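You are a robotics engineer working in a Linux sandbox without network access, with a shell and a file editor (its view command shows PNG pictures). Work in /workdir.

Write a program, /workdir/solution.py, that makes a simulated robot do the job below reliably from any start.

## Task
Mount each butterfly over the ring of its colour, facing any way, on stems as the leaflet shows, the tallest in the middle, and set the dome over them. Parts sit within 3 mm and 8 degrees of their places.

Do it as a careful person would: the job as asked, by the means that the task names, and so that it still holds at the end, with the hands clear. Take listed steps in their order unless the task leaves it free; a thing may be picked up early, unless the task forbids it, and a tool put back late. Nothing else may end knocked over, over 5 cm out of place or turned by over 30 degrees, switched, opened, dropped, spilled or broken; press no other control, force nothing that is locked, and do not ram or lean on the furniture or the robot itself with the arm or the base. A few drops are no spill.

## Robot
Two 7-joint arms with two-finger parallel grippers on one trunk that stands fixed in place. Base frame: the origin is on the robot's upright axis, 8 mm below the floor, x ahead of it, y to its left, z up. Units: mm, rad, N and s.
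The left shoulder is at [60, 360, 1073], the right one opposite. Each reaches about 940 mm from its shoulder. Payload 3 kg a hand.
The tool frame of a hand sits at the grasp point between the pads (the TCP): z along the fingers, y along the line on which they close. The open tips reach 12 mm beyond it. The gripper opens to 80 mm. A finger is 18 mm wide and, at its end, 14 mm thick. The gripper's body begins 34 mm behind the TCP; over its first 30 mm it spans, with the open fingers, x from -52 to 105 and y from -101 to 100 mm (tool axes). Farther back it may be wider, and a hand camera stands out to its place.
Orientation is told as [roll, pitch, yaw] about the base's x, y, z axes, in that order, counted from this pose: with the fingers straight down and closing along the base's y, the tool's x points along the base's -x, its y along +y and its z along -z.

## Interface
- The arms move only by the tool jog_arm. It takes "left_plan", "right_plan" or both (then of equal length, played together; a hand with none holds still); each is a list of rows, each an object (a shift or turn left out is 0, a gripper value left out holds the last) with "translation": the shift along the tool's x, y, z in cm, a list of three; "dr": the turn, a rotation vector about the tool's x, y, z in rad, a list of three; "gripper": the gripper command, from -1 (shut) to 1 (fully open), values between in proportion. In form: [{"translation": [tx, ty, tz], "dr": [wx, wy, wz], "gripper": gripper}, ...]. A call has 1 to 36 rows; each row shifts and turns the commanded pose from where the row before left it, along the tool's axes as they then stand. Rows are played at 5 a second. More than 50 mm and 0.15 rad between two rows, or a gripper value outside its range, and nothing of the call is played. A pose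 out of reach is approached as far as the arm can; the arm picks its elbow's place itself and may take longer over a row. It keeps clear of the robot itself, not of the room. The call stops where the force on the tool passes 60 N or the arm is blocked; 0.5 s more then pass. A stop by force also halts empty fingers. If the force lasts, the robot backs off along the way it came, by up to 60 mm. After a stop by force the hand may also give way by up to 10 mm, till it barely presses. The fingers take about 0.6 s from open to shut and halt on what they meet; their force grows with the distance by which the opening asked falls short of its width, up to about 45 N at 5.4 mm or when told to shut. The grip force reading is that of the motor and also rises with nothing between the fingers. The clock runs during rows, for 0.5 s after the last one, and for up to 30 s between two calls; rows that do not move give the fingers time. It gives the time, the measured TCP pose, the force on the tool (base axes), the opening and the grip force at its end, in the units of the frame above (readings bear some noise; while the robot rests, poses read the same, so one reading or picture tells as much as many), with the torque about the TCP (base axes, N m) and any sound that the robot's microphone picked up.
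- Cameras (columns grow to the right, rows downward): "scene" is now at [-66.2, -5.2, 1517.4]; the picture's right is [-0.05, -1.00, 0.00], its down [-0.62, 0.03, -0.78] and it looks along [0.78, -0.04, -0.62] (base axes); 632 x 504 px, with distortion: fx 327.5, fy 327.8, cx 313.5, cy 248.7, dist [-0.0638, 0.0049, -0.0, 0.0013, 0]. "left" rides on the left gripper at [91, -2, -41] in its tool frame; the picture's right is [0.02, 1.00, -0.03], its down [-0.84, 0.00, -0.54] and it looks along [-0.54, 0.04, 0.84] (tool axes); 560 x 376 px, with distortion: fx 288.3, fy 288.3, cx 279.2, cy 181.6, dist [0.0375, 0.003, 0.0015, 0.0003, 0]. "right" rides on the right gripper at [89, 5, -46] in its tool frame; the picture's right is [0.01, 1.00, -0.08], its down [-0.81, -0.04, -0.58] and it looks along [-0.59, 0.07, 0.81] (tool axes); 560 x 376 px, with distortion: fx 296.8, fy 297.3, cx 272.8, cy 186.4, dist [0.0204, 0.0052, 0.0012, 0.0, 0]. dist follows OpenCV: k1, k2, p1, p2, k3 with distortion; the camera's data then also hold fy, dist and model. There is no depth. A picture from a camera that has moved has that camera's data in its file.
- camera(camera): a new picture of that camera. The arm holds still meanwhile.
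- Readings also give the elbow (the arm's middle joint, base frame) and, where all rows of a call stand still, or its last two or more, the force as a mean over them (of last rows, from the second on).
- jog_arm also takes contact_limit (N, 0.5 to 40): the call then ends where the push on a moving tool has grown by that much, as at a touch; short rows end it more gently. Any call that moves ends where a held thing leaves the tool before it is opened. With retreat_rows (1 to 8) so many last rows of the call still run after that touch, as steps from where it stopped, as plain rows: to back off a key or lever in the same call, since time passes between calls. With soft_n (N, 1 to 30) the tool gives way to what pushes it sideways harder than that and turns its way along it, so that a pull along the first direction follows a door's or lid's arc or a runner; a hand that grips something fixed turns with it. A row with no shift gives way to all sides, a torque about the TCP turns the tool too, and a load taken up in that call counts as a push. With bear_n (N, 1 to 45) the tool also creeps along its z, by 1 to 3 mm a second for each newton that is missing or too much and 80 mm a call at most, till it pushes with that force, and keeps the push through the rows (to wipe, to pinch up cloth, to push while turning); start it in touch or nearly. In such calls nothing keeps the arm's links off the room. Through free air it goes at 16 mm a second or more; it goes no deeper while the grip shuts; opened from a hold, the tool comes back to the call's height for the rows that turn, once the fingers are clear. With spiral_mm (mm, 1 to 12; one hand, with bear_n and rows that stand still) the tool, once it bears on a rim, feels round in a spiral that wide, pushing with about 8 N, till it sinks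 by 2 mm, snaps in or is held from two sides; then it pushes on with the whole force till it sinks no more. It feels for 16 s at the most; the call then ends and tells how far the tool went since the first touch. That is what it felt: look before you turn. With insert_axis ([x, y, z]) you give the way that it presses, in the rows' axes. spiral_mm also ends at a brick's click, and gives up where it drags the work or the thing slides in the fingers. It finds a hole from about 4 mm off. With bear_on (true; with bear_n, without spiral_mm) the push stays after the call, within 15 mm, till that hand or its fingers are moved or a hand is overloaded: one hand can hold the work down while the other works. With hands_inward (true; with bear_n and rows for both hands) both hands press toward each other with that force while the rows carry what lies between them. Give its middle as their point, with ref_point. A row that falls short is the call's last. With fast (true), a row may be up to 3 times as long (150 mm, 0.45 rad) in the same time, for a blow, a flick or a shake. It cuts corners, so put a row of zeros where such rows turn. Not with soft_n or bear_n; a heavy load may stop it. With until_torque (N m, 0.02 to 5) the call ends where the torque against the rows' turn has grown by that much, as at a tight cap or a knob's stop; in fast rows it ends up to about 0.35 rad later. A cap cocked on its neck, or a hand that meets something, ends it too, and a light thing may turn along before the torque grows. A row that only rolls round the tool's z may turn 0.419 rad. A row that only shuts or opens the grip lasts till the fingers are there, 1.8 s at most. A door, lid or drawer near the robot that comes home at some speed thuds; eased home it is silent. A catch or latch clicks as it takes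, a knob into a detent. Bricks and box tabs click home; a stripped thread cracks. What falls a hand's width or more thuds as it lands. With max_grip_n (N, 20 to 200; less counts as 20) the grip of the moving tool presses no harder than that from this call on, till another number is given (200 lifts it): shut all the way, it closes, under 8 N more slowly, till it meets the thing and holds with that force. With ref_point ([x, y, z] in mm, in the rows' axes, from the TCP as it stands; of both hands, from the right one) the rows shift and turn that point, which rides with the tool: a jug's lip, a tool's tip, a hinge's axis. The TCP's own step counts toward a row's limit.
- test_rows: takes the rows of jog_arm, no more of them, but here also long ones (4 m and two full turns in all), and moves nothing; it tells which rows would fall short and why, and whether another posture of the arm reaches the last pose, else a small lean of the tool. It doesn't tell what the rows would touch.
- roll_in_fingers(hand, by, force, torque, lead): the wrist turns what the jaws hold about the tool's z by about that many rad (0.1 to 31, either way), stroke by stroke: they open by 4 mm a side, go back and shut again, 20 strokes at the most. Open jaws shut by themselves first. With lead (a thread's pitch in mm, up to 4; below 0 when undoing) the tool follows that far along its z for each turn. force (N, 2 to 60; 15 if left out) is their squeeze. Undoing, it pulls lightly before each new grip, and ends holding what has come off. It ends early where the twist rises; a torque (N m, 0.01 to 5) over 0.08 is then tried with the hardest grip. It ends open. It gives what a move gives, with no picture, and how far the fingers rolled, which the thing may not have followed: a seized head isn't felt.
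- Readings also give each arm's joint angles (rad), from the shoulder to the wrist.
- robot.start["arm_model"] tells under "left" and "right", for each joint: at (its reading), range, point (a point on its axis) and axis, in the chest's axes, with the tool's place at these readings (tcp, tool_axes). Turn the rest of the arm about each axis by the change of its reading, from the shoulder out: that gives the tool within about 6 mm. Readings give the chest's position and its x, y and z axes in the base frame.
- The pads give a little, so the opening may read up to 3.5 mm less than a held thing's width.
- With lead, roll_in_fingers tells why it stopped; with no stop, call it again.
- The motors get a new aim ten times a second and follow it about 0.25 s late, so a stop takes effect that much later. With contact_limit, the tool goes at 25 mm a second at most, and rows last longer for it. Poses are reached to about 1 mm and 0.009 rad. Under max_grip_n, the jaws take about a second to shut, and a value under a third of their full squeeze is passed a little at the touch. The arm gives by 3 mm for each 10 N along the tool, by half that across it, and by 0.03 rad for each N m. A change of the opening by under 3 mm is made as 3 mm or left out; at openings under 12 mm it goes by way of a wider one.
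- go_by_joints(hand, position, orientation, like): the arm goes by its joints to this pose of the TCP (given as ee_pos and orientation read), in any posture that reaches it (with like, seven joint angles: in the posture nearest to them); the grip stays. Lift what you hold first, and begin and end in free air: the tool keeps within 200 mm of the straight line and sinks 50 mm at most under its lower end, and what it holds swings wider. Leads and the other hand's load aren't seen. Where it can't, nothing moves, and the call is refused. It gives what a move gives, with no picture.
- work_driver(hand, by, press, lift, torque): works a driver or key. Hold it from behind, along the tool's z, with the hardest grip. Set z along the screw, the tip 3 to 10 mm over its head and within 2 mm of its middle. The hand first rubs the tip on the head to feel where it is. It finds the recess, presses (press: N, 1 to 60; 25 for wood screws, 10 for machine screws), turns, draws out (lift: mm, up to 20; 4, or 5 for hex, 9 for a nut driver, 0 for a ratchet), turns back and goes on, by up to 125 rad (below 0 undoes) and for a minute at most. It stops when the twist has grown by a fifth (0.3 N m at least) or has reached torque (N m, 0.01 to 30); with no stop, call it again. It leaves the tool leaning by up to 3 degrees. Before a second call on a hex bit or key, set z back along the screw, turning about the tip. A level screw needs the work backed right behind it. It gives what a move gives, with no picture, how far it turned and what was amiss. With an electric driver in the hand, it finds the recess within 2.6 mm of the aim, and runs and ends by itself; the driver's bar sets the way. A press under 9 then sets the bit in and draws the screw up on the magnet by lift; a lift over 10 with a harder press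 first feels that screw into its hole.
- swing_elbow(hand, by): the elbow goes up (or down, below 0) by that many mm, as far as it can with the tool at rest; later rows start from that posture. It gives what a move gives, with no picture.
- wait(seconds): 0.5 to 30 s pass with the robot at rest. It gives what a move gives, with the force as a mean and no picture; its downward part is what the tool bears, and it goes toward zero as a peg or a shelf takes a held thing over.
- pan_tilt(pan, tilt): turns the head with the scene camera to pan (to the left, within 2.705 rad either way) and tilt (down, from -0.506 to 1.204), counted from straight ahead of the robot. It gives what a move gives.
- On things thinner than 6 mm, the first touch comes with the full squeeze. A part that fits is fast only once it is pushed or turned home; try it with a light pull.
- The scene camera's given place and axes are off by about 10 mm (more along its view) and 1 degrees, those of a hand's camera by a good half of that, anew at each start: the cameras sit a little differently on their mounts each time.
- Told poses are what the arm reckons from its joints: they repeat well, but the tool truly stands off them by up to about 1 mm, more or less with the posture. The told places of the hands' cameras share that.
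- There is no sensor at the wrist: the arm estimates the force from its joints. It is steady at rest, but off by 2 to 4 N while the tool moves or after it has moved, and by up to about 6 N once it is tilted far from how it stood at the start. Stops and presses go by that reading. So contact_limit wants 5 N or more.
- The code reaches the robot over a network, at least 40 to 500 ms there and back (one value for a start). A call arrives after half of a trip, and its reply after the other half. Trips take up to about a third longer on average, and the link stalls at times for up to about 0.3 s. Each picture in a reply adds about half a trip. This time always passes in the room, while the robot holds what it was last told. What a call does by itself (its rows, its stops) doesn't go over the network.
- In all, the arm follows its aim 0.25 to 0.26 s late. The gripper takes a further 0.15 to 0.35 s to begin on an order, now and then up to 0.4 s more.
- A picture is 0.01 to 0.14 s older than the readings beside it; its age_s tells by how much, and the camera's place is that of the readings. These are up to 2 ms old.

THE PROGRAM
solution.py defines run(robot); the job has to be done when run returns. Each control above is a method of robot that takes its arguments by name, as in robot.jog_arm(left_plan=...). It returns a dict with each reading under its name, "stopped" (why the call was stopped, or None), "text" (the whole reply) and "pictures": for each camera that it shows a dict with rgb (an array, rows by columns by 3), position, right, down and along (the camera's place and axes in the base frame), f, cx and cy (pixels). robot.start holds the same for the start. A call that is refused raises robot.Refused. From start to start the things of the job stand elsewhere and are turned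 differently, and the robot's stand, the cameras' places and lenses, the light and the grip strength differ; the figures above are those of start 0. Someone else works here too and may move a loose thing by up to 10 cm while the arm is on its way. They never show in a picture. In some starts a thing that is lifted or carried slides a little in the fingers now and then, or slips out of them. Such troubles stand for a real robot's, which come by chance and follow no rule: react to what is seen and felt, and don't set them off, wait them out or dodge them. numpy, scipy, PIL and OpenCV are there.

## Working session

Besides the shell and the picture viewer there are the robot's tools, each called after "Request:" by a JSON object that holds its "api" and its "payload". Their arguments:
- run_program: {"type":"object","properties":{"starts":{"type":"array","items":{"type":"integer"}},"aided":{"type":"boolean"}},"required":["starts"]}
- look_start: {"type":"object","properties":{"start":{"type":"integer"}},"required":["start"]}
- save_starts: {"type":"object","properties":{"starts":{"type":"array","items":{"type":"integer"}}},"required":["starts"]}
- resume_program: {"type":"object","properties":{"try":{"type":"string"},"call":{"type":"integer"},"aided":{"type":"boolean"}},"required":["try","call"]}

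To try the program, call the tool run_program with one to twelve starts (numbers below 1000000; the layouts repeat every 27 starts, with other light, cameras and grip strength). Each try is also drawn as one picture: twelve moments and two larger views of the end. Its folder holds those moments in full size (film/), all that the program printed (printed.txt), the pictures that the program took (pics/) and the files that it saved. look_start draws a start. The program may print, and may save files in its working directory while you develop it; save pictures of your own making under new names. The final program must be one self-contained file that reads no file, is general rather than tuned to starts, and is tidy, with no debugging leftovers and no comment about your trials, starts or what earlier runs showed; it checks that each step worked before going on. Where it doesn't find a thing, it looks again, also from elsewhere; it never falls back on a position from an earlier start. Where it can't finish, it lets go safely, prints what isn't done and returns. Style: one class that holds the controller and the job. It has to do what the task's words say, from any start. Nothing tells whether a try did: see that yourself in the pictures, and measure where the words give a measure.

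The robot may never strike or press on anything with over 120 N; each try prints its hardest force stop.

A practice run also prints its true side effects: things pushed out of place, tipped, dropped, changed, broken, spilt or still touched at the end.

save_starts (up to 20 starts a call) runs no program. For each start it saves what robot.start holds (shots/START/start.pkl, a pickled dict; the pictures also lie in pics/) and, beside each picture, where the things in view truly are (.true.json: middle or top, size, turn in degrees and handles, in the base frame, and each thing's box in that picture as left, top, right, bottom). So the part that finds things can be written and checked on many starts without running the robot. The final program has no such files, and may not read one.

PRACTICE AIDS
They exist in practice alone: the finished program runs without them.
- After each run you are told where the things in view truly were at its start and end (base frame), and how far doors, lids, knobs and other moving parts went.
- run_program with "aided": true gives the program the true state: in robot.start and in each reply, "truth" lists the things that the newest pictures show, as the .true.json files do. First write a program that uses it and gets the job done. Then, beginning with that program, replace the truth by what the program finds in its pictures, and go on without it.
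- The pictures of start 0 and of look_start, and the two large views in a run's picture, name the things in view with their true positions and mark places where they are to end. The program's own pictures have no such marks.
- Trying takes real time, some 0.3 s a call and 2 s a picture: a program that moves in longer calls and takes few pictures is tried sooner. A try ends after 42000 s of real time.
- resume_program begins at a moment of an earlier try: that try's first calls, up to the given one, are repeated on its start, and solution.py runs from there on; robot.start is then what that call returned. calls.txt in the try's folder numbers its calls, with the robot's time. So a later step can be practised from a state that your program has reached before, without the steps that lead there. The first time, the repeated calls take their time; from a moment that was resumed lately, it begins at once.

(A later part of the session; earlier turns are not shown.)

```bash
cd /workdir; cat src/a_head.py src/b_more.py
```

```text
"""Assemble the butterfly display: stems into the plinth, butterflies onto them, the dome on top.

Lengths are in mm and angles in rad. Poses are 4 x 4 matrices in the base frame. The kit's
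measures are nominal; its true scale and every place are measured in the pictures.
"""
import colorsys
from contextlib import suppress
from itertools import product
from types import SimpleNamespace

import cv2
import numpy as np
from numpy.linalg import inv, norm
from scipy.ndimage import maximum_filter
from scipy.optimize import linear_sum_assignment
from scipy.spatial.distance import cdist
from scipy.spatial.transform import Rotation

UP = np.array([0.0, 0.0, 1.0])
HALF_TURN = np.diag([-1.0, -1.0, 1.0, 1.0])
HANDS = ("left", "right")

# The leaflet's plan, and the hue (degrees) of each colour but white.
STEM_OF_RING = {"blue": "tall", "green": "medium", "red": "medium", "purple": "medium",
                "white": "short", "yellow": "short", "orange": "short"}
HUES = {"red": 5, "orange": 32, "yellow": 54, "green": 125, "blue": 222, "purple": 295}

# The kit. The plinth's origin is the middle of its felt, with x away from the label; a stem's
# is the shoulder that it sits on; a butterfly's is its foot, with y along its body; the dome's
# is the middle of its rim. Turned shapes are lists of (radius, bottom, top).
PLINTH_RADIUS, FELT_RADIUS, RING_RADIUS, DOME_STEP = 94, 76.3, 12.3, 7
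RINGS = np.array([(0, 0, 0)] + [(49.8 * np.cos(a), 49.8 * np.sin(a), 0)
                                for a in np.radians(np.arange(30, 360, 60))])
# Level tops in the plinth's frame, lowest first: (x from, to, y from, to, z).
DESK, TRAY = (-145, 400, -900, 900, -33.3), (-110, 110, -419, 326, -21.7)
RACK, PEG_HEIGHT = (66, 91, -405, -124, -7.8), 8
STEM_LENGTHS = {"short": 16, "medium": 39, "tall": 62}
STEM_RADIUS, TENON, PIN = 5.75, 12, 9.5
TURNED = {kind: [(3.9, -TENON, 0), (STEM_RADIUS, 0, length), (2.5, length, length + PIN - 1)]
          for kind, length in STEM_LENGTHS.items()}
TURNED["dome"] = TURNED["knob"] = [(11.75, 116, 117), (11.75, 126, 139), (8.5, 143, 144)]
WINGS = [[(3.4, 1.7), (13.8, 0.7), (17.9, 5.2), (20.3, 11.5), (19.3, 14.8), (14.6, 14.5),
          (8.2, 10.7), (3.5, 6.2)],
         [(2.9, -7), (5.6, -12.7), (10.2, -14.8), (14.5, -11.8), (15.7, -6.7), (13.1, -2.6),
          (2.9, -1.7)]]
WING_ROOT, WING_SLOPE = 14.9, 0.32
DOME_RADIUS, KNOB = 84, 132
LEAFLET_LEAN, LEAFLET_ASPECT = 0.47, 0.72
CLUTTER_FREE, CLUTTER_HEIGHT = (-400, 150, -490, 430), 35

# How to hold a part: its width, then the plays of each open finger and the heights, best first.
GRIPS = {"short": (11.5, (6, 3), (9, 14)), "medium": (11.5, (6, 3), (25, 35)),
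         "tall": (11.5, (6, 3), (48, 58)), "butterfly": (32, (5,), (9, 15)),
         "dome": (23.5, (12,), (131,))}
AIM_HEIGHTS = {**dict.fromkeys(GRIPS, 62), "dome": 116}
MARGINS, RELAY_COST, MOST_TROUBLES, MOST_MOVES = (2.5, -3), 4, 12, 50

# The robot. Boxes are (x from, to, |y| from, to, z from, to) in the tool's frame; the fingers'
# count from the pads' faces and the camera's from its lens.
DOWNWARD = np.diag([-1.0, 1.0, -1.0, 1.0])
UPPER_ARM, FOREARM, FOREARM_KINK, REACH = 326.6, 392.8, 0.21, 711
WRIST_OFFSET, HAND_LENGTH = 88, 207
FINGER_BOXES = np.array([(-9, 9, 0, 14, -14, 12), (-10.5, 10.5, 0, 26, -34, -14)])
HAND_BOXES = np.array([(-21, 21, -102, 102, -80, -34), (-32, 32, -102, 102, -103, -80),
                       (-52, -21, -17, 17, -82, -44), (21, 80, -15, 15, -100, -64),
                       (-50, 50, -90, 90, -260, -103)])
CAMERA_BOX = np.array([(-18, 24, -28, 28, -42, 1)])
PAD_POINT = 7
PARKED = {"left": (300, 600, 1180), "right": (300, -600, 1180)}
READY = {"left": (620, 330, 1150), "right": (620, -330, 1150)}
ELBOW_UP = (0, 0.1, 0, 1.8, 0, 1.2, 0)

# Each hand's survey views: the place along the tray, and the heading, dip and distance to it.
STATIONS = {"left": [(0, 0.9, 1.3, 270), (270, 0.3, 0.9, 350), (200, -1.0, 1.0, 350),
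                     (0, -1.5, 1.25, 290), (-150, -0.6, 0.7, 340)],
            "right": [(-60, 0.7, 0.75, 330), (-230, 1.5, 1.3, 290), (-230, 0.0, 0.7, 340),
                      (-410, 0.2, 0.95, 310), (-370, -1.0, 1.1, 300)]}

# How to look for a part, standing or fallen: heights over the ground, spots to try, leeway.
SEARCHES = {("butterfly", False): ([25], 12, (4.5, 4.5, 0)),
            ("butterfly", True): ([12], 4, (9, 9, 0)),
            ("dome", False): ([122, 128, 134], 4, (6, 6, 0)),
            **{(kind, False): ([17, 23], 20, (4.5, 4.5, 0)) for kind in STEM_LENGTHS},
            **{(kind, True): ([6], 10, (0, 3, length / 2 + 3))
               for kind, length in STEM_LENGTHS.items()}}
BUTTERFLY_FALLS = [(0, 0.98, 0), (0, -0.98, 0), (1.05, 0, 0), (-1.05, 0, 0), (0, np.pi, 0)]

# Kinds of edge: the picture's layer, and weights for samples inside, on and outside the edge,
# scaled so that a plain edge answers with 1 or more.
BRASS_EDGE, PAINT_EDGE, FELT_EDGE, BRASS_LINE = range(4)
EDGE_LAYER = np.array([0, 1, 2, 0])
EDGE_TAPS = np.array([(12, 0, -12), (3, 0, -3), (8, 0, -8), (-15, 30, -15)])
EDGE_GAPS = np.array([1, 1, 1, 2])


def frame(position=(0, 0, 0), turn=(0, 0, 0)):
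    """The pose with this position and rotation vector."""
    pose = np.eye(4)
    pose[:3, :3] = Rotation.from_rotvec(turn).as_matrix()
    pose[:3, 3] = position
    return pose


def transform(pose, points):
    return np.asarray(points, float) @ pose[:3, :3].T + pose[:3, 3]


def unit(vectors):
    return vectors / np.maximum(norm(vectors, axis=-1, keepdims=True), 1e-9)


def dot(first, second):
    return (first * second).sum(-1, keepdims=True)


def yaw_of(pose):
    return np.arctan2(pose[1, 0], pose[0, 0])


def raised(pose, height):
    return frame(height * UP) @ pose


def turned(pose):
    """A pose turned on its spot about the upright, in steps of 10 degrees."""
    return np.array([frame(pose[:3, 3], yaw * UP) @ frame(-pose[:3, 3]) @ pose
                     for yaw in np.radians(np.arange(0, 360, 10))])


def alike(kind, pose):
    """The poses of a part that are all one to the fingers."""
    standing_round = kind in TURNED and pose[2, 2] > 0.9
    return pose @ turned(np.eye(4)) if standing_round else np.array([pose, pose @ HALF_TURN])


def lattice(xs, ys, zs):
    """All points with these coordinates, as an array indexed by x, y and z."""
    return np.stack(np.meshgrid(xs, ys, zs, indexing="ij"), -1).astype(float)


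def around(reach, step):
    return step * np.arange(-round(reach / step), round(reach / step) + 1)


def camera_pose(picture):
    axes = np.column_stack([picture["right"], picture["down"], picture["along"]])
    return frame(picture["position"], Rotation.from_matrix(axes).as_rotvec())


def project(view, points):
    """The pixels at which a view shows these points."""
    local = (points - view.pose[:3, 3]) @ view.pose[:3, :3]
    depth = np.maximum(local[..., 2], 1.0)
    x, y = local[..., 0] / depth, local[..., 1] / depth
    k1, k2, p1, p2, k3 = view.dist
    r2 = np.minimum(x * x + y * y, 2.5)
    gain = 1 + r2 * (k1 + r2 * (k2 + r2 * k3)) + np.clip(2 * (p1 * y + p2 * x), -0.1, 0.1)
    return np.stack([x * gain + p2 * r2, y * gain + p1 * r2], -1) * view.focal + view.centre


def sample(image, pixels):
    """The image's values at these pixels; NaN outside of it."""
    flat = pixels.reshape(len(pixels), -1, 2).astype(np.float32)
    values = cv2.remap(image, flat, None, cv2.INTER_LINEAR, borderValue=(np.nan,) * 4)
    return values.reshape(pixels.shape[:-1] + image.shape[2:])


def edge_answer(view, pixels, normals, kinds, gap):
    """How strongly edges of the given kinds and normals show at the pixels (tries x edges x 2)."""
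    answer = 0
    for side, weight in zip((-gap, 0, gap), EDGE_TAPS[kinds].T):
        if weight.any():
            layers = sample(view.layers, pixels + side * EDGE_GAPS[kinds, None] * normals)
            answer = answer + weight * layers[:, np.arange(len(kinds)), EDGE_LAYER[kinds]]
    return answer


def bar_cue(view, layers, points, axis, radius):
    """How plainly a view shows a brass bar with this axis and radius at each point."""
    pixels = project(view, points)
    across = project(view, points + unit(np.cross(points - view.pose[:3, 3], axis))) - pixels
    steps = [sample(layers[..., 0], pixels + side * (radius - 2.75) * across)
             - sample(layers[..., 0], pixels + side * (radius + 2.75) * across) for side in (1, -1)]
    return np.clip(12 * np.minimum(*steps), 0, 1)


def vein_cue(view, layers, points):
    """How plainly a view shows thin dark lines, like a butterfly's, at each point."""
    lines = cv2.morphologyEx(np.nan_to_num(view.layers[..., 1]), cv2.MORPH_BLACKHAT,
                             np.ones((9, 9)))
    return sample(np.clip(2 * lines - 0.2, 0, 1) + 0 * layers[..., 0], project(view, points))


def pooled(views, cues, points):
    """The mean of the views' cues at the points; near views count most."""
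    weights = [np.isfinite(cue) * np.minimum(400 / norm(points - view.pose[:3, 3], axis=-1), 1) ** 4
               for view, cue in zip(views, cues)]
    return np.nansum(np.multiply(weights, cues), axis=0) / (0.5 + np.sum(weights, axis=0))


def edges(points, along, outward, kind):
    """Rows of an outline: a point, the edge's direction, the way out of the shape, the kind."""
    return np.column_stack([*np.broadcast_arrays(points, along, outward),
                            np.full(len(points), kind)])


def compass(count, first=0.0):
    angles = first + np.arange(count) * 2 * np.pi / count
    return np.column_stack([np.cos(angles), np.sin(angles), np.zeros(count)])


def circle_edges(middle, radius, count, kind):
    outward = compass(count)
    return edges(middle + radius * outward, np.cross(UP, outward), outward, kind)


def turned_edges(sections, eye):
    """The silhouette of a turned brass shape, as seen from the eye."""
    rows = []
    for radius, bottom, top in sections:
        heights = np.linspace(bottom + 1, top - 1, int((top - bottom) / 2))[:, None]
        half = np.arccos(radius / max(np.hypot(*eye[:2]), radius))
        for angle in np.arctan2(eye[1], eye[0]) + np.array([-half, half]):
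            outward = compass(1, angle)
            rows.append(edges(radius * outward + heights * UP, UP, outward, BRASS_EDGE))
        rows += [circle_edges(z * UP, radius, int(4 * radius), BRASS_EDGE) for z in (bottom, top)]
    rows = np.vstack(rows)
    beside = rows[:, :3] + 0.3 * rows[:, 6:9]
    slant = (beside - eye)[:, :2] / ((beside - eye)[:, 2:] + 1e-9)
    nearest = beside[:, 2] - (beside[:, :2] * slant).sum(1) / (slant ** 2).sum(1)
    free = np.ones(len(rows), bool)
    for radius, bottom, top in sections:
        rise = np.clip(nearest, bottom, top) - beside[:, 2]
        free &= norm(beside[:, :2] + slant * rise[:, None], axis=1) > radius
    return rows[free]


def wing_edges():
    """The borders of a butterfly's four coloured fields."""
    rows = []
    for wing, side in product(WINGS, (1, -1)):
        corners = np.array([(side * x, y, WING_ROOT + WING_SLOPE * x) for x, y in wing])
        for start, end in zip(corners, corners[1:]):
            count = round(norm(end - start) / 2)
            points = start + (np.arange(count)[:, None] + 0.5) / count * (end - start)
            along = unit(end - start)
            outward = side * np.cross(along, (-side * WING_SLOPE, 0, 1))
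            rows.append(edges(points, along, outward, PAINT_EDGE))
    return np.vstack(rows)


PAINTED = {"butterfly": wing_edges(),
           "plinth": np.vstack([circle_edges(ring + 0.7 * UP, RING_RADIUS, 28, PAINT_EDGE)
                                for ring in RINGS]
                               + [circle_edges(0, FELT_RADIUS, 90, FELT_EDGE)])}
PAINTED["dome"] = PAINTED["rim"] = circle_edges(1.5 * UP, DOME_RADIUS, 120, BRASS_LINE)


def plinth_colours(rgb):
    """Layers in which green felt, dark wood and bright rings differ under any light."""
    red, green, blue = np.moveaxis(rgb, -1, 0)
    total = red + green + blue + 60
    return np.stack([np.clip(4 * (2 * green - red - blue) / total, -0.6, 1),
                     np.clip(4 * (green - red) / total, -0.6, 0.3),
                     0.8 * np.log(rgb.max(-1) + 30)], -1)


def match_plinth(view, xs, ys, zs):
    """The score and pose of the best match of a drawn plinth over a grid of places."""
    step = xs[1] - xs[0]
    patch = lattice(around(90, step), around(90, step), [0])[:, :, 0]
    radius, half = norm(patch, axis=-1), len(patch) // 2
    disc = (radius < 90).astype(np.float32)
    drawings = {}
    for yaw in np.radians(np.arange(-30, 30, 5)):
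        ring = norm(patch[:, :, None] - transform(frame(turn=yaw * UP), RINGS), axis=-1).min(-1)
        rgb = np.full(patch.shape, (75, 40, 30), np.float32)
        rgb[radius < FELT_RADIUS] = (100, 135, 70)
        rgb[ring < RING_RADIUS] = (205, 190, 180)
        rgb[ring < 5] = (40, 30, 20)
        layers = plinth_colours(cv2.GaussianBlur(rgb, (0, 0), 0.7))
        layers = (layers - layers[disc > 0].mean(0)) * disc[..., None]
        drawings[yaw] = layers / norm(layers)
    best = (0, None)
    for z in zs:
        grid = lattice(xs, ys, [z])[:, :, 0]
        seen = plinth_colours(np.nan_to_num(sample(view.rgb, project(view, grid)), nan=90))
        variance = (cv2.filter2D((seen ** 2).sum(-1), -1, disc)
                    - (cv2.filter2D(seen, -1, disc) ** 2).sum(-1) / disc.sum())
        spread = np.sqrt(np.maximum(variance, 0) + 0.05 * disc.sum())[half:-half, half:-half]
        for yaw, drawing in drawings.items():
            _, score, _, (column, row) = cv2.minMaxLoc(
                cv2.matchTemplate(seen, drawing, cv2.TM_CCORR) / spread)
            if score > best[0]:
                best = (score, frame(grid[row + half, column + half], yaw * UP))
    return best


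def motion_rows(line, pivot):
    """How far each edge moves outward (px) with shifts along and turns about a pivot's axes."""
    slopes = line.slopes @ pivot[:3, :3]
    return np.column_stack([slopes, np.cross(transform(inv(pivot), line.points), slopes)])


def robust_step(rows, lines, state, freedom):
    """A least-squares step onto the measured edges that heeds no strays, and the agreeing share."""
    offsets = np.concatenate([line.offsets for line in lines])
    plain = np.concatenate([line.weights for line in lines])
    rows, pull = rows * freedom, state / np.maximum(freedom, 1e-9)
    misses = offsets
    for width in (3, 1.5, 1, 0.7, 0.7):
        weighted = rows.T * (4 * plain / (1 + (misses / width) ** 2) ** 2)
        step = np.linalg.solve(weighted @ rows + np.eye(len(pull)), weighted @ offsets - pull)
        misses = offsets - rows @ step
    return step * freedom, plain[abs(misses) < 1].sum() / (len(plain) + 5)


def stem_balls(kind):
    return np.array([(0, 0, z, radius) for radius, bottom, top in TURNED[kind]
                     for z in np.linspace(bottom + 2, top - 1, int((top - bottom) / 4) + 1)])


def butterfly_balls():
    wings = [(side * x, y, WING_ROOT + WING_SLOPE * x - 1, 4) for side in (1, -1) for x, y in
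             ((7, 3), (8, 9), (13, 12), (19, 13), (18, 7), (13, 3), (7, -4), (13, -5), (13, -11),
              (8, -12))]
    body = [(0, y, 17, 3.5) for y in around(13, 6.5)]
    return np.array(wings + body + [(0, 0, 5, 6.5), (0, 0, 10, 6.5)])


def dome_balls():
    hoops = [(81, z) for z in range(4, 80, 15)] + [(76, 90), (66, 101), (52, 108), (30, 113)]
    return np.array([(*(radius * way + z * UP), 5) for radius, z in hoops for way in compass(32)]
                    + [(0, 0, 132, 14)])


def leaflet_balls(right, left):
    """Spheres just behind the face of the leaflet that stands between two points."""
    across, width = left - right, norm(left - right)
    foot = frame((left + right) / 2, np.arctan2(-across[0], across[1]) * UP)
    face = lattice([11], np.linspace(-1, 1, 32) * (width / 2 - 11),
                   np.arange(5, LEAFLET_ASPECT * width, 12))
    points = transform(foot @ frame(turn=(0, LEAFLET_LEAN, 0)), face.reshape(-1, 3))
    return np.column_stack([points, np.full(len(points), 14)])


BALLS = {"butterfly": butterfly_balls(), "dome": dome_balls(),
         **{kind: stem_balls(kind) for kind in STEM_LENGTHS}}


class DisplayBuilder:
    """Finds the kit, plans each grasp, and builds the display step by step."""

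    def __init__(self, robot):
        self.robot = robot
        self.reading = robot.start
        self.mounts = {camera: np.zeros(6) for camera in (*HANDS, "scene")}
        self.scale = 1.0
        self.parts = []
        self.plinth = None
        self.leaflet = np.zeros((0, 4))
        self.pegs = np.zeros((0, 3))
        self.steps = []
        self.troubles = 0
        self.costs = {}
        self.margin = MARGINS[0]
        self.held = None
        self.working = None
        self.shoulders, self.lenses = {}, {}
        for hand in HANDS:
            self.shoulders[hand] = np.add(robot.start["chest position"], np.dot(
                robot.start["arm_model"][hand]["point"][0], robot.start["chest axes"]))
            self.lenses[hand] = inv(self.tool(hand)) @ camera_pose(robot.start["pictures"][hand])
```

```bash
cd /workdir; cat src/c_see.py src/d_find.py
```

```text
    # ---- Seeing -------------------------------------------------------------------------------

    def photograph(self, camera):
        """Take a picture, with its layers of brassiness and lightness; fingers are blanked."""
        picture = self.robot.camera(camera=camera)["pictures"][camera]
        view = SimpleNamespace(
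            camera=camera, rgb=np.asarray(picture["rgb"], np.float32), shift=np.zeros(3),
            told=camera_pose(picture),
            focal=np.array([picture["f"], picture.get("fy", picture["f"])]),
            centre=np.array([picture["cx"], picture["cy"]]), dist=picture.get("dist", [0] * 5))
        self.place_camera(view)
        red, green, blue = np.moveaxis(view.rgb, -1, 0)
        layers = [0.43 * np.log(np.sqrt((red + 12) * (green + 12)) / (blue + 12)),
                  np.log(view.rgb.max(-1) + 40), (green - red) / (green + red + 20)]
        view.layers = cv2.GaussianBlur(np.dstack(layers), (0, 0), 0.8)
        if camera in HANDS:
            blank = np.zeros(red.shape, np.uint8)
            half = self.reading[camera + "_width"] / 2
            for side, (thick, back, front) in product((1, -1), ((15, -14, 13), (27, -34, -13))):
                corners = lattice((-11, 11), (side * (half - 1), side * (half + thick)),
                                  (back, front)).reshape(-1, 3)
                pixels = project(view, transform(self.tool(camera), corners))
                cv2.fillConvexPoly(blank, cv2.convexHull(pixels.astype(np.int32)), 1)
            view.layers[blank > 0] = np.nan
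        return view

    def place_camera(self, view):
        view.pose = frame(view.shift) @ view.told @ frame(*self.mounts[view.camera].reshape(2, 3))

    def balls(self, thing):
        """Spheres (x, y, z, radius) that fill a thing where it is."""
        balls = self.scale * BALLS[thing.kind]
        return np.column_stack([transform(thing.pose, balls[:, :3]), balls[:, 3]])

    def middle(self, thing):
        return self.balls(thing)[:, :3].mean(0)

    def outline(self, thing, view):
        """The edges of a thing that a view should show, leaving out those that parts cover."""
        eye = view.pose[:3, 3]
        rows = [PAINTED[thing.kind]] if thing.kind in PAINTED else []
        if thing.kind in TURNED:
            foot = transform(thing.pose, -TENON * UP)
            seated = foot[2] < self.ground(foot) - TENON / 2
            sections = [section for section in TURNED[thing.kind] if section[1] >= 0 or not seated]
            rows.append(turned_edges(sections, transform(inv(thing.pose), eye) / self.scale))
        rows = np.vstack(rows)
        points, kinds = transform(thing.pose, self.scale * rows[:, :3]), rows[:, 9].astype(int)
        pixels = project(view, points)
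        shown = np.isfinite(sample(view.layers, pixels)[:, 0])
        rays, ranges = unit(points - eye), norm(points - eye, axis=1)
        for other in self.parts:
            if other is not thing and other.kind != "dome":
                balls = self.balls(other)
                depth = rays @ (balls[:, :3] - eye).T
                crossed = ((balls[:, :3] - eye) ** 2).sum(1) - depth ** 2 < (balls[:, 3] + 1) ** 2
                alike = (kinds == BRASS_EDGE)[:, None]
                shown &= ~(crossed & (alike | (depth < ranges[:, None]))).any(1)
        slopes = (project(view, points[:, None] + 0.1 * np.eye(3)) - pixels[:, None]) / 0.1
        along, outward = (np.einsum("ni,nij->nj", rows[:, k:k + 3] @ thing.pose[:3, :3].T, slopes)
                          for k in (3, 6))
        normals = unit(along[:, ::-1] * (1, -1))
        normals *= np.sign((normals * outward).sum(1))[:, None]
        return SimpleNamespace(points=points[shown], kinds=kinds[shown], pixels=pixels[shown],
                               normals=normals[shown], count=shown.sum(), total=len(rows),
                               slopes=np.einsum("nij,nj->ni", slopes, normals)[shown])

    def likeness(self, things, views, shifts=np.zeros((1, 3)), gap=1.5):
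        """For each shift, the evidence (above 0: for) that the views show the things there."""
        score = np.zeros(len(shifts))
        for thing, view in product(things, views):
            line = self.outline(thing, view)
            if line.count:
                pixels = project(view, line.points + shifts[:, None])
                answer = np.clip(edge_answer(view, pixels, line.normals, line.kinds, gap), -0.5, 1)
                score += np.nansum(answer - 0.4, axis=1)
        return score

    def slide(self, thing, views, shifts, gap=2.0):
        """Move a thing by whichever shift suits the views best, and give that likeness."""
        shifts = shifts.reshape(-1, 3)
        scores = self.likeness([thing], views, shifts, gap)
        thing.pose = frame(shifts[scores.argmax()]) @ thing.pose
        return scores.max()

    def choose(self, thing, views, poses, shifts=np.zeros(3), gap=2.0):
        """Give a thing whichever pose, shifted along its axes, suits the views best."""
        tried = []
        for thing.pose in poses:
            tried.append((self.slide(thing, views, shifts @ thing.pose[:3, :3].T, gap), thing.pose))
        score, thing.pose = max(tried, key=lambda pair: pair[0])
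        return score

    def edge_offsets(self, thing, view, span):
        """A thing's outline, with how far outward (px) and how plainly each edge is seen."""
        line = self.outline(thing, view)
        line.offsets = line.weights = np.zeros(line.count)
        if line.count:
            steps = around(span + 0.5, 0.5)
            pixels = line.pixels + steps[:, None, None] * line.normals
            answer = np.nan_to_num(edge_answer(view, pixels, line.normals, line.kinds, 1.25))
            before, middle, after = answer[:-2], answer[1:-1], answer[2:]
            peaks = np.where((middle >= before) & (middle > after), np.maximum(middle, 0), 0)
            best = (np.sqrt(peaks) * np.exp(-0.5 * (steps[1:-1, None] / span) ** 2)).argmax(0)
            at = (best, np.arange(line.count))
            bend = np.maximum(2 * middle[at] - before[at] - after[at], 1e-6)
            line.offsets = steps[best + 1] + np.clip((after[at] - before[at]) / bend, -1, 1) / 4
            line.weights = np.clip(1.5 * peaks[at] - 0.3, 0, 1)
        return line

    def fit(self, thing, views, freedom, pivot=None, spans=(4, 3, 2, 2)):
        """Fit a thing's pose to its edges, and give the share of them that then agree.

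        freedom tells how far it may be off along and about the axes of the pivot.
        """
        pivot = thing.pose if pivot is None else pivot
        start, state = inv(pivot) @ thing.pose, np.zeros(7)
        for span in spans:
            lines = [self.edge_offsets(thing, view, span) for view in views]
            rows = np.vstack([np.column_stack([motion_rows(line, pivot), line.kinds != BRASS_LINE])
                              for line in lines])
            step, agreed = robust_step(rows, lines, state, np.append(freedom, 0.5))
            state[:6] += step[:6]
            thing.pose = pivot @ frame(state[:3], state[3:6]) @ start
        return agreed

    def calibrate(self, marks, views):
        """Fit the marks, the kit's scale and the cameras' seats on the hands to all views."""
        sizes = [6] * (len(HANDS) + len(marks)) + [3] * len(views) + [1, len(HANDS)]
        slots = np.split(np.arange(sum(sizes)), np.cumsum(sizes)[:-1])
        mark_slots, view_slots = slots[2:2 + len(marks)], slots[2 + len(marks):-2]
        freedom = np.concatenate([(6, 6, 8, 0.015, 0.015, 0.015) * len(HANDS),
                                  (20, 20, 20, 0, 0, 0.3) * len(marks), [0.3] * 3 * len(views),
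                                  [0.05], [0.5] * len(HANDS)])
        for span in (4, 3, 2):
            lines, blocks = [], []
            for (mark, mark_slot), (view, view_slot) in product(zip(marks, mark_slots),
                                                                zip(views, view_slots)):
                line, hand = self.edge_offsets(mark, view, span), HANDS.index(view.camera)
                block = np.zeros((line.count, len(freedom)))
                block[:, slots[hand]] = -motion_rows(line, view.pose)
                block[:, mark_slot] = motion_rows(line, mark.pose)
                block[:, view_slot] = -line.slopes
                block[:, slots[-2][0]] = (line.slopes * (line.points - mark.pose[:3, 3])).sum(1)
                block[:, slots[-1][hand]] = 1
                lines.append(line)
                blocks.append(block)
            state = np.concatenate([*(self.mounts[hand] for hand in HANDS), [0] * 6 * len(marks),
                                    *(view.shift for view in views), [0] * (1 + len(HANDS))])
            step, agreed = robust_step(np.vstack(blocks), lines, state, freedom)
            self.scale *= 1 + step[slots[-2][0]]
            for hand, slot in zip(HANDS, slots):
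                self.mounts[hand] += step[slot]
            for mark, slot in zip(marks, mark_slots):
                mark.pose = mark.pose @ frame(*step[slot].reshape(2, 3))
            for view, slot in zip(views, view_slots):
                view.shift += step[slot]
                self.place_camera(view)
        return agreed

    def align(self, view, marks):
        """Shift a view's camera till the known marks lie where it shows them."""
        shifts = lattice(around(16, 1.6), around(16, 1.6), around(9, 9)).reshape(-1, 3)
        shifts = shifts @ view.pose[:3, :3].T
        scores = self.likeness(marks, [view], shifts, 2.0)
        if scores.max() > 10:
            view.shift -= shifts[scores.argmax()]
            self.place_camera(view)
        return scores.max() > 10

    # ---- Finding the kit ----------------------------------------------------------------------

    def on_kit(self, points):
        """Where points given in the plinth's nominal frame are."""
        return transform(self.plinth.pose, self.scale * np.asarray(points, float))

    def in_kit(self, points):
        return transform(inv(self.plinth.pose), points) / self.scale

    def over(self, top, points, margin=0):
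        x, y, _ = np.moveaxis(self.in_kit(points), -1, 0)
        return np.minimum(np.minimum(x - top[0], top[1] - x),
                          np.minimum(y - top[2], top[3] - y)) > -margin

    def ground(self, points, margin=0):
        """The height of the desk, tray, rack or plinth under the points."""
        height = DESK[4]
        for top in (TRAY, RACK):
            height = np.where(self.over(top, points, margin), top[4], height)
        radius = norm(self.in_kit(points)[..., :2], axis=-1) - margin
        height = np.select([radius < DOME_RADIUS - 3, radius < PLINTH_RADIUS], [0, -DOME_STEP],
                           height)
        return self.plinth.pose[2, 3] + self.scale * height

    def views_of(self, point, views, most=5):
        """The nearest views that show a point."""
        showing = [view for view in views
                   if np.isfinite(sample(view.layers, project(view, point[None]))).all()]
        return sorted(showing, key=lambda view: norm(view.pose[:3, 3] - point))[:most]

    def uncovered(self, view):
        """A view's layers with the known stems and butterflies blanked."""
        layers = view.layers.copy()
        for balls in (self.balls(part) for part in self.parts if part.kind != "dome"):
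            depths = np.maximum(transform(inv(view.pose), balls[:, :3])[:, 2], 50)
            for pixel, radius in zip(project(view, balls[:, :3]).astype(int).tolist(),
                                     (balls[:, 3] + 1) * view.focal[0] / depths):
                cv2.circle(layers, pixel, round(radius), (np.nan,) * 3, -1)
        return layers

    def spots(self, kind, fallen, views):
        """The places where the views best agree on something like a part of this kind."""
        heights, count, _ = SEARCHES[kind, fallen]
        pictures = [(view, self.uncovered(view)) for view in views]
        floor = self.on_kit(lattice(np.arange(-150, 260, 2), np.arange(-600, 460, 2), [0])[:, :, 0])
        floor[..., 2] = self.ground(floor) - TENON * (self.over(RACK, floor) & (not fallen))
        size, found = round(GRIPS[kind][0]), []
        axes = compass(16)[:8] if fallen and kind in TURNED else [UP]
        for grid, axis in product((floor + self.scale * z * UP for z in heights), axes):
            if kind == "butterfly":
                cue = pooled(views, [vein_cue(*picture, grid) for picture in pictures], grid)
                cue = cv2.GaussianBlur(cue, (0, 0), 3.5) - 0.8 * cv2.GaussianBlur(cue, (0, 0), 9)
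            else:
                cues = [bar_cue(*picture, grid, axis, size / 2) for picture in pictures]
                cue = cv2.GaussianBlur(pooled(views, cues, grid), (0, 0), 0.8)
            peaks = (cue == maximum_filter(cue, size // 2)) & (cue > 0.01)
            found += zip(cue[peaks], grid[peaks])
        spots = []
        for _, spot in sorted(found, key=lambda peak: -peak[0]):
            if len(spots) < count and all(norm((spot - other)[:2]) > size / 2 for other in spots):
                spots.append(spot)
        return spots

    def guesses(self, kind, fallen, spot):
        """The poses in which a loose part may rest at a spot."""
        grounds = [frame((*spot[:2], z)) for z in set(self.ground(spot + 6 * compass(4)))]
        if kind == "dome":
            return [frame(spot - KNOB * self.scale * UP)]
        if kind == "butterfly" and fallen:
            return [pose @ frame(turn=fall) @ frame(-18 * self.scale * UP)
                    for pose, fall in product(turned(frame(spot)), BUTTERFLY_FALLS)]
        if kind == "butterfly":
            return [pose for ground, lift in product(grounds, (0, PEG_HEIGHT))
                    for pose in turned(raised(ground, lift))]
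        if fallen:
            lying = frame(turn=(0, np.pi / 2, 0)) @ frame(-STEM_LENGTHS[kind] / 2 * UP)
            return [pose @ lying for ground in grounds
                    for pose in turned(raised(ground, STEM_RADIUS))]
        rack = self.on_kit((0, 0, RACK[4]))[2]
        return [raised(ground, self.scale * TENON * (abs(ground[2, 3] - rack) > 0.3))
                for ground in grounds]

    def is_taken(self, part):
        """Whether a known part of its sort, or other brass for a stem, is where a part would be."""
        rivals = [self.middle(other) for other in self.parts
                  if GRIPS[other.kind][0] == GRIPS[part.kind][0]]
        if part.kind in STEM_LENGTHS:
            rivals.extend(self.on_kit(self.pegs))
            for dome in (other for other in self.parts if other.kind == "dome"):
                rivals.extend(transform(dome.pose, self.scale * (DOME_RADIUS - 3) * compass(90)))
        return any(norm((rival - self.middle(part))[:2]) < 10 for rival in rivals)

    def detect(self, kinds, views, attitudes=(False, True)):
        """Add to the known parts those missing ones of these kinds that the views show."""
        places = [(kind, fallen, spot, self.guesses(kind, fallen, spot))
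                  for fallen in attitudes if (kinds[0], fallen) in SEARCHES
                  for spot in self.spots(kinds[0], fallen, views) for kind in kinds]
        places += [(job.kind, False, self.on_kit(job.place), turned(self.goal(job)))
                   for job in self.open_jobs() if job.kind in kinds]
        hopefuls = []
        for kind, fallen, spot, poses in places:
            part, near = SimpleNamespace(kind=kind, colour=None), self.views_of(spot, views)
            shifts = lattice(*(around(reach, 1.5) for reach in SEARCHES[kind, fallen][2]))
            score = self.choose(part, near[:3], poses, shifts)
            if len(near) > 1 and (score > -5 or kind == "dome"):
                self.settle(part, near)
                hopefuls.append((part, near))
        while hopefuls:
            scores = [self.likeness([part], near)[0] for part, near in hopefuls]
            part, near = hopefuls.pop(int(np.argmax(scores)))
            # The plinth's yellow and orange rings pass for brass, so more is asked there.
            on_plinth = norm(self.in_kit(self.middle(part))[:2]) < PLINTH_RADIUS
            if (max(scores) > (45 if on_plinth else 28) and not self.is_taken(part)
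                    and part.kind in self.missing() and self.settle(part, near) > 0.4):
                self.parts.append(part)

    def settle(self, part, views):
        """Fit a resting part to the views, and give the share of its edges that agree."""
        if part.kind == "dome":
            knob, rim = (SimpleNamespace(kind=kind, pose=part.pose) for kind in ("knob", "rim"))
            self.slide(knob, views, lattice(around(8, 2), around(8, 2), around(14, 2)))
            rim.pose = knob.pose
            self.slide(rim, views, lattice(around(21, 1.5), around(21, 1.5), around(6, 3)))
            top = transform(knob.pose, KNOB * self.scale * UP)
            lean = np.cross(UP, unit(top - rim.pose[:3, 3]))
            tries = [frame(top, lean + more) @ frame(-KNOB * self.scale * UP) for more in
                     lattice(around(0.06, 0.02), around(0.06, 0.02), [0]).reshape(-1, 3)]
            self.choose(part, views, tries)
            return self.fit(part, views, (5, 5, 5, 0.1, 0.1, 0))
        fallen, winged = part.pose[2, 2] < 0.99, part.kind == "butterfly"
        lean, turn = 0.15 * (fallen and winged), 0.2 * (fallen or winged)
        freedom, pivot = (4, 4, 4 * winged, lean, lean, turn), frame(self.middle(part))
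        if fallen and not winged:
            self.fit(part, views, freedom, pivot)
            end_for_end = frame(self.scale * STEM_LENGTHS[part.kind] * UP, (np.pi, 0, 0))
            self.choose(part, views, [part.pose, part.pose @ end_for_end],
                        around(6, 1)[:, None] * UP, gap=1.0)
        return self.fit(part, views, freedom, pivot)

    def find_leaflet(self, views):
        """Find the leaflet by the pale line of its foot, to keep the hands off it."""
        xs, ys = np.arange(90, 260, 2), np.arange(-420, 360, 4)
        floor = self.on_kit(lattice(xs, ys, [DESK[4]])[:, :, 0])
        seen = np.ma.masked_invalid([sample(view.rgb + 0 * view.layers, project(view, floor))
                                     for view in views])
        paleness = np.log(np.ma.median(seen, axis=0).filled(0).min(-1) + 20)
        rise = np.clip(paleness[4:] - paleness[:-4], 0, 0.4) - 0.2
        best = (5, None)
        for row, slope in product(range(8, len(rise)), around(0.25, 0.01)):
            rows = np.clip(np.rint(row + slope * ys / 2).astype(int), 0, len(rise) - 1)
            sums = np.cumsum(rise[rows, np.arange(len(ys))])
            last = (sums - np.minimum.accumulate(sums)).argmax()
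            first = sums[:last + 1].argmin()
            if sums[last] - sums[first] > best[0]:
                best = (sums[last] - sums[first], floor[rows[[first, last]] + 2, [first, last]])
        if best[1] is not None:
            self.leaflet = leaflet_balls(*best[1])
```

```bash
cd /workdir; cat src/e_plan.py src/f_move.py
```

```text
    # ---- Planning -----------------------------------------------------------------------------

    def posture(self, hand, tools):
        """For tool poses, with the elbow up: the reach to spare, and the wrist's bend and roll."""
        x, z = tools[..., :3, 0], tools[..., :3, 2]
        flange = tools[..., :3, 3] - HAND_LENGTH * z - self.shoulders[hand]
        forearm = unit(flange)
        for _ in range(4):
            outward = unit(forearm - z * dot(forearm, z))
            wrist = flange - WRIST_OFFSET * outward
            span, line = norm(wrist, axis=-1, keepdims=True), unit(wrist)
            cosine = (span ** 2 + FOREARM ** 2 - UPPER_ARM ** 2) / (2 * span * FOREARM)
            dip = FOREARM_KINK + np.arccos(np.clip(cosine, -1, 1))
            forearm = line * np.cos(dip) + unit(line * line[..., 2:] - UP) * np.sin(dip)
        bend = np.arccos(dot(forearm, z)) * (dot(outward, line) > 0)
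        roll = np.arctan2(dot(np.cross(outward, x), z), -dot(outward, x))
        roll = (roll * (1 if hand == "right" else -1) + 2.36) % (2 * np.pi) - 2.36
        return REACH - span[..., 0], bend[..., 0], roll[..., 0]

    def effort(self, hand, tools):
        """How awkward tool poses are for an arm; infinite where it can't take them."""
        spare, bend, roll = self.posture(hand, tools)
        lean = np.arccos(np.clip(-tools[..., 2, 2], -1, 1))
        effort = (np.maximum(1 - spare / 25, 0) ** 2 + 8 * np.maximum(0.55 - bend, 0) ** 2
                  + 0.15 * roll ** 2 + 1.25 * lean ** 2 + 0.25 * lean)
        possible = (spare > 0) & (bend > 0.3) & (-1.8 < roll) & (roll < 3.4) & (lean < 1.2)
        return np.where(possible, effort, np.inf)

    def obstacles(self, *but):
        """Spheres that fill the leaflet, the pegs and all known parts but these."""
        pegs = [(*self.on_kit(peg + z * UP), radius) for peg in self.pegs
                for z, radius in ((-4, 7), (7, 3))]
        return np.vstack([self.leaflet, *pegs, *(self.balls(part) for part in self.parts
                                                 if not any(part is other for other in but))])

    def clearance(self, hand, tool, opening, obstacles):
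        """The least gap between the hand and the obstacles or, but for its fingers, the ground."""
        lens = np.repeat(self.lenses[hand][:3, 3] * (1, 0, 1), 2)
        boxes = np.vstack([FINGER_BOXES + np.repeat((0, opening / 2, 0), 2), HAND_BOXES,
                           CAMERA_BOX + lens])
        middles, halves = (boxes[:, 1::2] + boxes[:, ::2]) / 2, (boxes[:, 1::2] - boxes[:, ::2]) / 2
        near = obstacles[norm(obstacles[:, :3] - transform(tool, -110 * UP), axis=1) < 220]
        local = transform(inv(tool), near[:, :3])
        local[:, 1] = abs(local[:, 1])
        gaps = norm(np.maximum(abs(local[:, None] - middles) - halves, 0), axis=-1) - near[:, 3:]
        skin = lattice((-1, 1), around(1, 0.25), (-1, 1)).reshape(-1, 1, 3)
        skin = middles[1:] + halves[1:] * skin
        skin = transform(tool, np.vstack([skin, skin * (1, -1, 1)]))
        floor = self.ground(skin, 4)
        if self.margin > 0:
            floor[:, 1:] += CLUTTER_HEIGHT * ~self.over(CLUTTER_FREE, skin[:, 1:])
        heights = (skin[..., 2] - floor)[self.over(DESK, skin, 30)]
        return min(gaps.min(initial=99), heights.min(initial=99))

    def hidden_share(self, hand, tool, obstacles):
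        """The share of what lies between the fingers that others overlap as seen from above it."""
        eye = (raised(tool, 35) @ self.lenses[hand])[:3, 3]
        others = obstacles[len(self.leaflet):]
        points = tool[:3, 3] - np.arange(0, 30, 5)[:, None] * UP
        depth = unit(points - eye) @ (others[:, :3] - eye).T
        miss = ((others[:, :3] - eye) ** 2).sum(1) - depth ** 2
        return (miss < (others[:, 3] + 4) ** 2).any(1).mean()

    def approach_cost(self, hand, tool, opening, obstacles, picking):
        """The cost of coming straight down to a tool pose; infinite if that can't be done.

        Also gives the pose, which for picking is lifted till the finger tips clear the ground.
        """
        tips = transform(tool, lattice((-9, 9), np.outer((1, -1), (opening / 2, opening / 2 + 14)),
                                       [12]))
        lift = max((self.ground(tips, 1) + 1 - tips[..., 2]).max(), 0)
        if lift > (6 if picking else 2.5):
            return np.inf, tool
        tool, gap = raised(tool, lift * picking), np.inf
        for height in (0, 12, 28, 60, 120):
            gap = min(gap, self.clearance(hand, raised(tool, height), opening, obstacles))
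            if gap < self.margin:
                return np.inf, tool
        cost = self.effort(hand, np.array([tool, raised(tool, 45)])).max()
        cost += 0.2 * lift + 4 * max(1 - gap / 12, 0) ** 2
        return cost + (self.hidden_share(hand, tool, obstacles) if picking else 0), tool

    def best_tool(self, hand, tools, opening, obstacles, bound, picking):
        """The cost, index and pose of the cheapest tool pose under a bound, or None."""
        efforts, best = self.effort(hand, tools), None
        for index in np.argsort(efforts):
            if efforts[index] >= bound:
                break
            key = (hand, tools[index].tobytes(), opening, obstacles.sum(), picking)
            if key not in self.costs:
                self.costs[key] = self.approach_cost(hand, tools[index], opening, obstacles, picking)
            cost, tool = self.costs[key]
            if cost < bound:
                bound, best = cost, SimpleNamespace(cost=cost, index=index, tool=tool)
        return best

    def plan(self, kind, starts, goals, obstacles, bound):
        """The cheapest move under a bound that takes a part from any start to any goal, or None."""
        width, plays, heights = GRIPS[kind]
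        if kind in STEM_LENGTHS and starts[0, 2, 2] < 0.9:
            heights += (4, STEM_LENGTHS[kind] + 2, -1, STEM_LENGTHS[kind] + 6)
        tilts = np.array([frame(turn=(0, tilt, 0)) for tilt in np.radians(around(150, 5))])
        options, best = [], None
        for hand, height in product(HANDS, heights):
            grips = frame(self.scale * height * UP) @ tilts @ DOWNWARD @ frame(-PAD_POINT * UP)
            picks, places = (self.effort(hand, poses @ grips[:, None]).min(1)
                             for poses in (starts, goals))
            for play, (grip, pick, place) in product(plays, zip(grips, picks, places)):
                cost = (1.5 * plays.index(play) + 0.7 * heights.index(height)
                        + 0.3 * (hand != self.working))
                options.append((cost + pick + place, cost, place, hand, play, grip))
        for least, cost, rest, hand, play, grip in sorted(options, key=lambda option: option[0]):
            if least >= bound:
                break
            opening = self.scale * width + 2 * play
            pick = self.best_tool(hand, starts @ grip, opening, obstacles, bound - cost - rest, True)
            place = pick and self.best_tool(hand, goals @ inv(starts[pick.index]) @ pick.tool,
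                                            self.scale * width + plays[0], obstacles,
                                            bound - cost - pick.cost, False)
            if place:
                bound = cost + pick.cost + place.cost
                best = SimpleNamespace(cost=bound, hand=hand, opening=opening, pick=pick.tool,
                                       motion=goals[place.index] @ inv(starts[pick.index]))
        return best

    def free_spots(self, part, reach):
        """Places on the tray with room for a part that reaches so far, nearest the plinth first."""
        spots = self.on_kit(lattice(around(90, 10), np.arange(-380, 300, 10), [TRAY[4]]))
        spots = spots[~self.over(RACK, spots, reach + 15)]
        balls = np.vstack([self.obstacles(part), (*self.plinth.pose[:3, 3], PLINTH_RADIUS)])
        room = (cdist(spots[:, :2], balls[:, :2]) - balls[:, 3]).min(1)
        free = []
        for index in np.argsort(-room):
            if room[index] > max(reach + 4, 20) and all(norm(spots[index] - spot) > 60
                                                        for spot in free):
                free.append(spots[index])
        return sorted(free, key=lambda spot: norm(spot - self.plinth.pose[:3, 3]))[:8]

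    def rests(self, part, attitude):
        """Poses on free spots of the tray in which a part rests at an attitude, turned any way."""
        pose = frame(-attitude[:3, 3]) @ attitude
        balls = self.balls(SimpleNamespace(kind=part.kind, pose=pose))
        middle = balls[:, :3].mean(0) * (1, 1, 0)
        reach = (norm(balls[:, :2] - middle[:2], axis=1) + balls[:, 3]).max()
        foot = -self.scale * TENON * (part.kind in STEM_LENGTHS)
        pose[:3, 3] = -middle - UP * (foot if pose[2, 2] > 0.9 else min(balls[:, 2] - balls[:, 3]))
        yaws = np.arange(0, 2 * np.pi / (len(alike(part.kind, pose)) if pose[2, 2] > 0.9 else 1), 0.35)
        return [frame(spot, yaw * UP) @ pose for spot in self.free_spots(part, reach) for yaw in yaws]

    def plan_relay(self, part, goals, obstacles, bound):
        """The first half of the cheapest way to a goal by a stop on the tray, at the whole cost."""
        best, starts = None, alike(part.kind, part.pose)
        for attitude in [np.eye(4)] + [part.pose] * int(part.pose[2, 2] < 0.9):
            for rests in (alike(part.kind, rest) for rest in self.rests(part, attitude)):
                onward = self.plan(part.kind, rests, goals, obstacles, bound - RELAY_COST)
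                move = onward and self.plan(part.kind, starts, rests, obstacles,
                                            bound - RELAY_COST - onward.cost)
                if move:
                    move.cost += onward.cost + RELAY_COST
                    best, bound = move, move.cost
        return best

    # ---- Moving -------------------------------------------------------------------------------

    def tool(self, hand):
        turn = Rotation.from_euler("xyz", self.reading[hand + "_orientation"]).as_rotvec()
        return frame(self.reading[hand + "_ee_pos"], turn) @ DOWNWARD

    def coordinates(self, hand, tool):
        """A tool's position, lean and yaw, the yaw counted within the wrist's range."""
        axis = np.cross(tool[:3, 2], UP)
        lean = unit(axis) * np.arctan2(norm(axis), -tool[2, 2])
        level = frame(turn=-lean) @ tool @ DOWNWARD
        away = tool[:3, 3] - self.shoulders[hand]
        middle = np.arctan2(away[1], away[0]) + (np.pi / 4 if hand == "right" else -np.pi / 4)
        yaw = middle + (yaw_of(level) - middle + np.pi) % (2 * np.pi) - np.pi
        return np.array([*tool[:3, 3], *lean, yaw])

    def between(self, hand, start, end, stride=45):
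        """Tool poses from after one up to another, no more than a row's length apart."""
        first, last = self.coordinates(hand, start), self.coordinates(hand, end)
        change = last - first
        count = 1 + int(max(norm(change[:3]) / stride, (norm(change[3:6]) + abs(change[6])) / 0.14))
        return [frame(at[:3], at[3:6]) @ frame(turn=at[6] * UP) @ DOWNWARD
                for at in np.linspace(first, last, count + 1)[1:]]

    def play(self, hand, poses, opening=None, rest=0, **options):
        """Lead the tool through these poses; tell whether it got there without a stop."""
        steps = [inv(before) @ after for before, after in zip([self.tool(hand), *poses], poses)]
        rows = [{"translation": (step[:3, 3] / 10).tolist(),
                 "dr": Rotation.from_matrix(step[:3, :3]).as_rotvec().tolist()}
                for step in steps + [np.eye(4)] * rest]
        if opening is not None:
            rows[0]["gripper"] = float(np.clip(opening / 40 - 1, -1, 1))
        for first in range(0, len(rows), 36):
            self.reading = self.robot.jog_arm(**{hand + "_plan": rows[first:first + 36]}, **options)
            if self.reading["stopped"]:
                return False
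        return True

    def go(self, hand, *tools, stride=45, **options):
        """Move by way of these poses, through free air."""
        poses = [pose for start, end in zip([self.tool(hand), *tools], tools)
                 for pose in self.between(hand, start, end, stride)]
        arrived = self.play(hand, poses, **options)
        self.check_hold()
        if not arrived:
            raise RuntimeError(f"the {hand} arm was stopped: {self.reading['stopped']}")

    def descend(self, hand, goal, stride, force):
        """Come straight down to a pose, from close above it, but stop at a touch."""
        tool = self.tool(hand)
        above = raised(goal, tool[2, 3] - goal[2, 3])
        self.play(hand, self.between(hand, tool, above) + self.between(hand, above, goal, stride),
                  contact_limit=force)
        self.check_hold()

    def check_hold(self):
        if self.held and self.reading[self.held.hand + "_width"] < 3:
            part, self.held = self.held.part, None
            self.forget(part)
            raise RuntimeError(f"the {part.kind} part left the fingers")

    def overhead(self, hand, tool, height):
        """The pose at a height over a tool pose, drawn in as far as the arm's reach asks."""
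        tool = raised(tool, max(height - tool[2, 3], 0))
        inward = unit((self.shoulders[hand] - tool[:3, 3]) * (1, 1, 0))
        return frame(inward * max(-1.1 * self.posture(hand, tool)[0], 0)) @ tool

    def is_free(self, hand, tool, margin):
        """Whether the hand, and what it holds, keeps this margin at a pose."""
        load = self.held.part if self.held else None
        obstacles = self.obstacles(load)
        gap = self.clearance(hand, tool, self.reading[hand + "_width"], obstacles)
        if load:
            balls = self.balls(SimpleNamespace(kind=load.kind, pose=tool @ self.held.pose))
            gaps = cdist(balls[:, :3], obstacles[:, :3]) - balls[:, 3:] - obstacles[:, 3]
            gap = gaps.min(initial=gap)
        return gap > margin

    def travel(self, hand, goal, opening=None):
        """Go up, across at the lowest safe height, and down to a pose."""
        start = self.tool(hand)
        hanging = norm(self.held.pose[:3, 3]) + TENON if self.held else 15
        safe = self.plinth.pose[2, 3] + (150 if "dome" in self.missing() else 70) + hanging
        lowest = max(safe, min(start[2, 3], goal[2, 3]))
        for height in lowest + np.arange(0, 260, 20):
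            corners = [self.overhead(hand, pose, height) for pose in (start, goal)]
            if all(self.is_free(hand, pose, 15) for pose in self.between(hand, *corners, 20)):
                break
        self.go(hand, *corners, goal, opening=opening, rest=1)

    def work_with(self, hand):
        """Give the work to an empty hand, with its elbow up; the other goes out of the way."""
        if self.working not in (None, hand):
            self.travel(self.working, frame(PARKED[self.working]) @ DOWNWARD)
        fresh, self.working = hand != self.working, hand
        if hand and (fresh or abs(self.reading[hand + "_joint angles"][2]) > 1.3):
            if not fresh:
                self.travel(hand, frame(READY[hand]) @ DOWNWARD)
            with suppress(self.robot.Refused):
                self.reading = self.robot.go_by_joints(hand=hand, position=list(READY[hand]),
                                                       orientation=[0, 0, 0], like=list(ELBOW_UP))

    def look(self, hand, target, heading, dip, distance, lowest=160):
        """A picture of a place from about the given direction; None if the arm can't get there."""
        lens, tries = self.lenses[hand], []
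        for veer, sink, back, squint in product(around(1.2, 0.2), np.arange(0, 0.7, 0.15),
                                                (0, 0.15, 0.3, 0.5), (0, 0.2)):
            aim = frame(target, (heading + veer) * UP) @ frame(turn=(0, dip - sink, 0))
            eye = transform(aim, (-distance * (1 + back), 0, 0))
            tilt = dip - sink - squint - np.arcsin(lens[2, 2])
            tool = (frame(eye, (heading + veer) * UP) @ frame(turn=(0, tilt, 0)) @ DOWNWARD
                    @ frame(-lens[:3, 3]))
            if min(tool[2, 3], eye[2]) > self.plinth.pose[2, 3] + lowest:
                tries.append((abs(veer) + 2 * sink + 2 * back + 2 * squint, tool))
        for _, tool in sorted(tries, key=lambda pair: pair[0]):
            if np.isfinite(self.effort(hand, tool)) and self.is_free(hand, tool, 20):
                self.work_with(hand)
                self.travel(hand, tool, opening=80)
                return self.photograph(hand)
        return None
```

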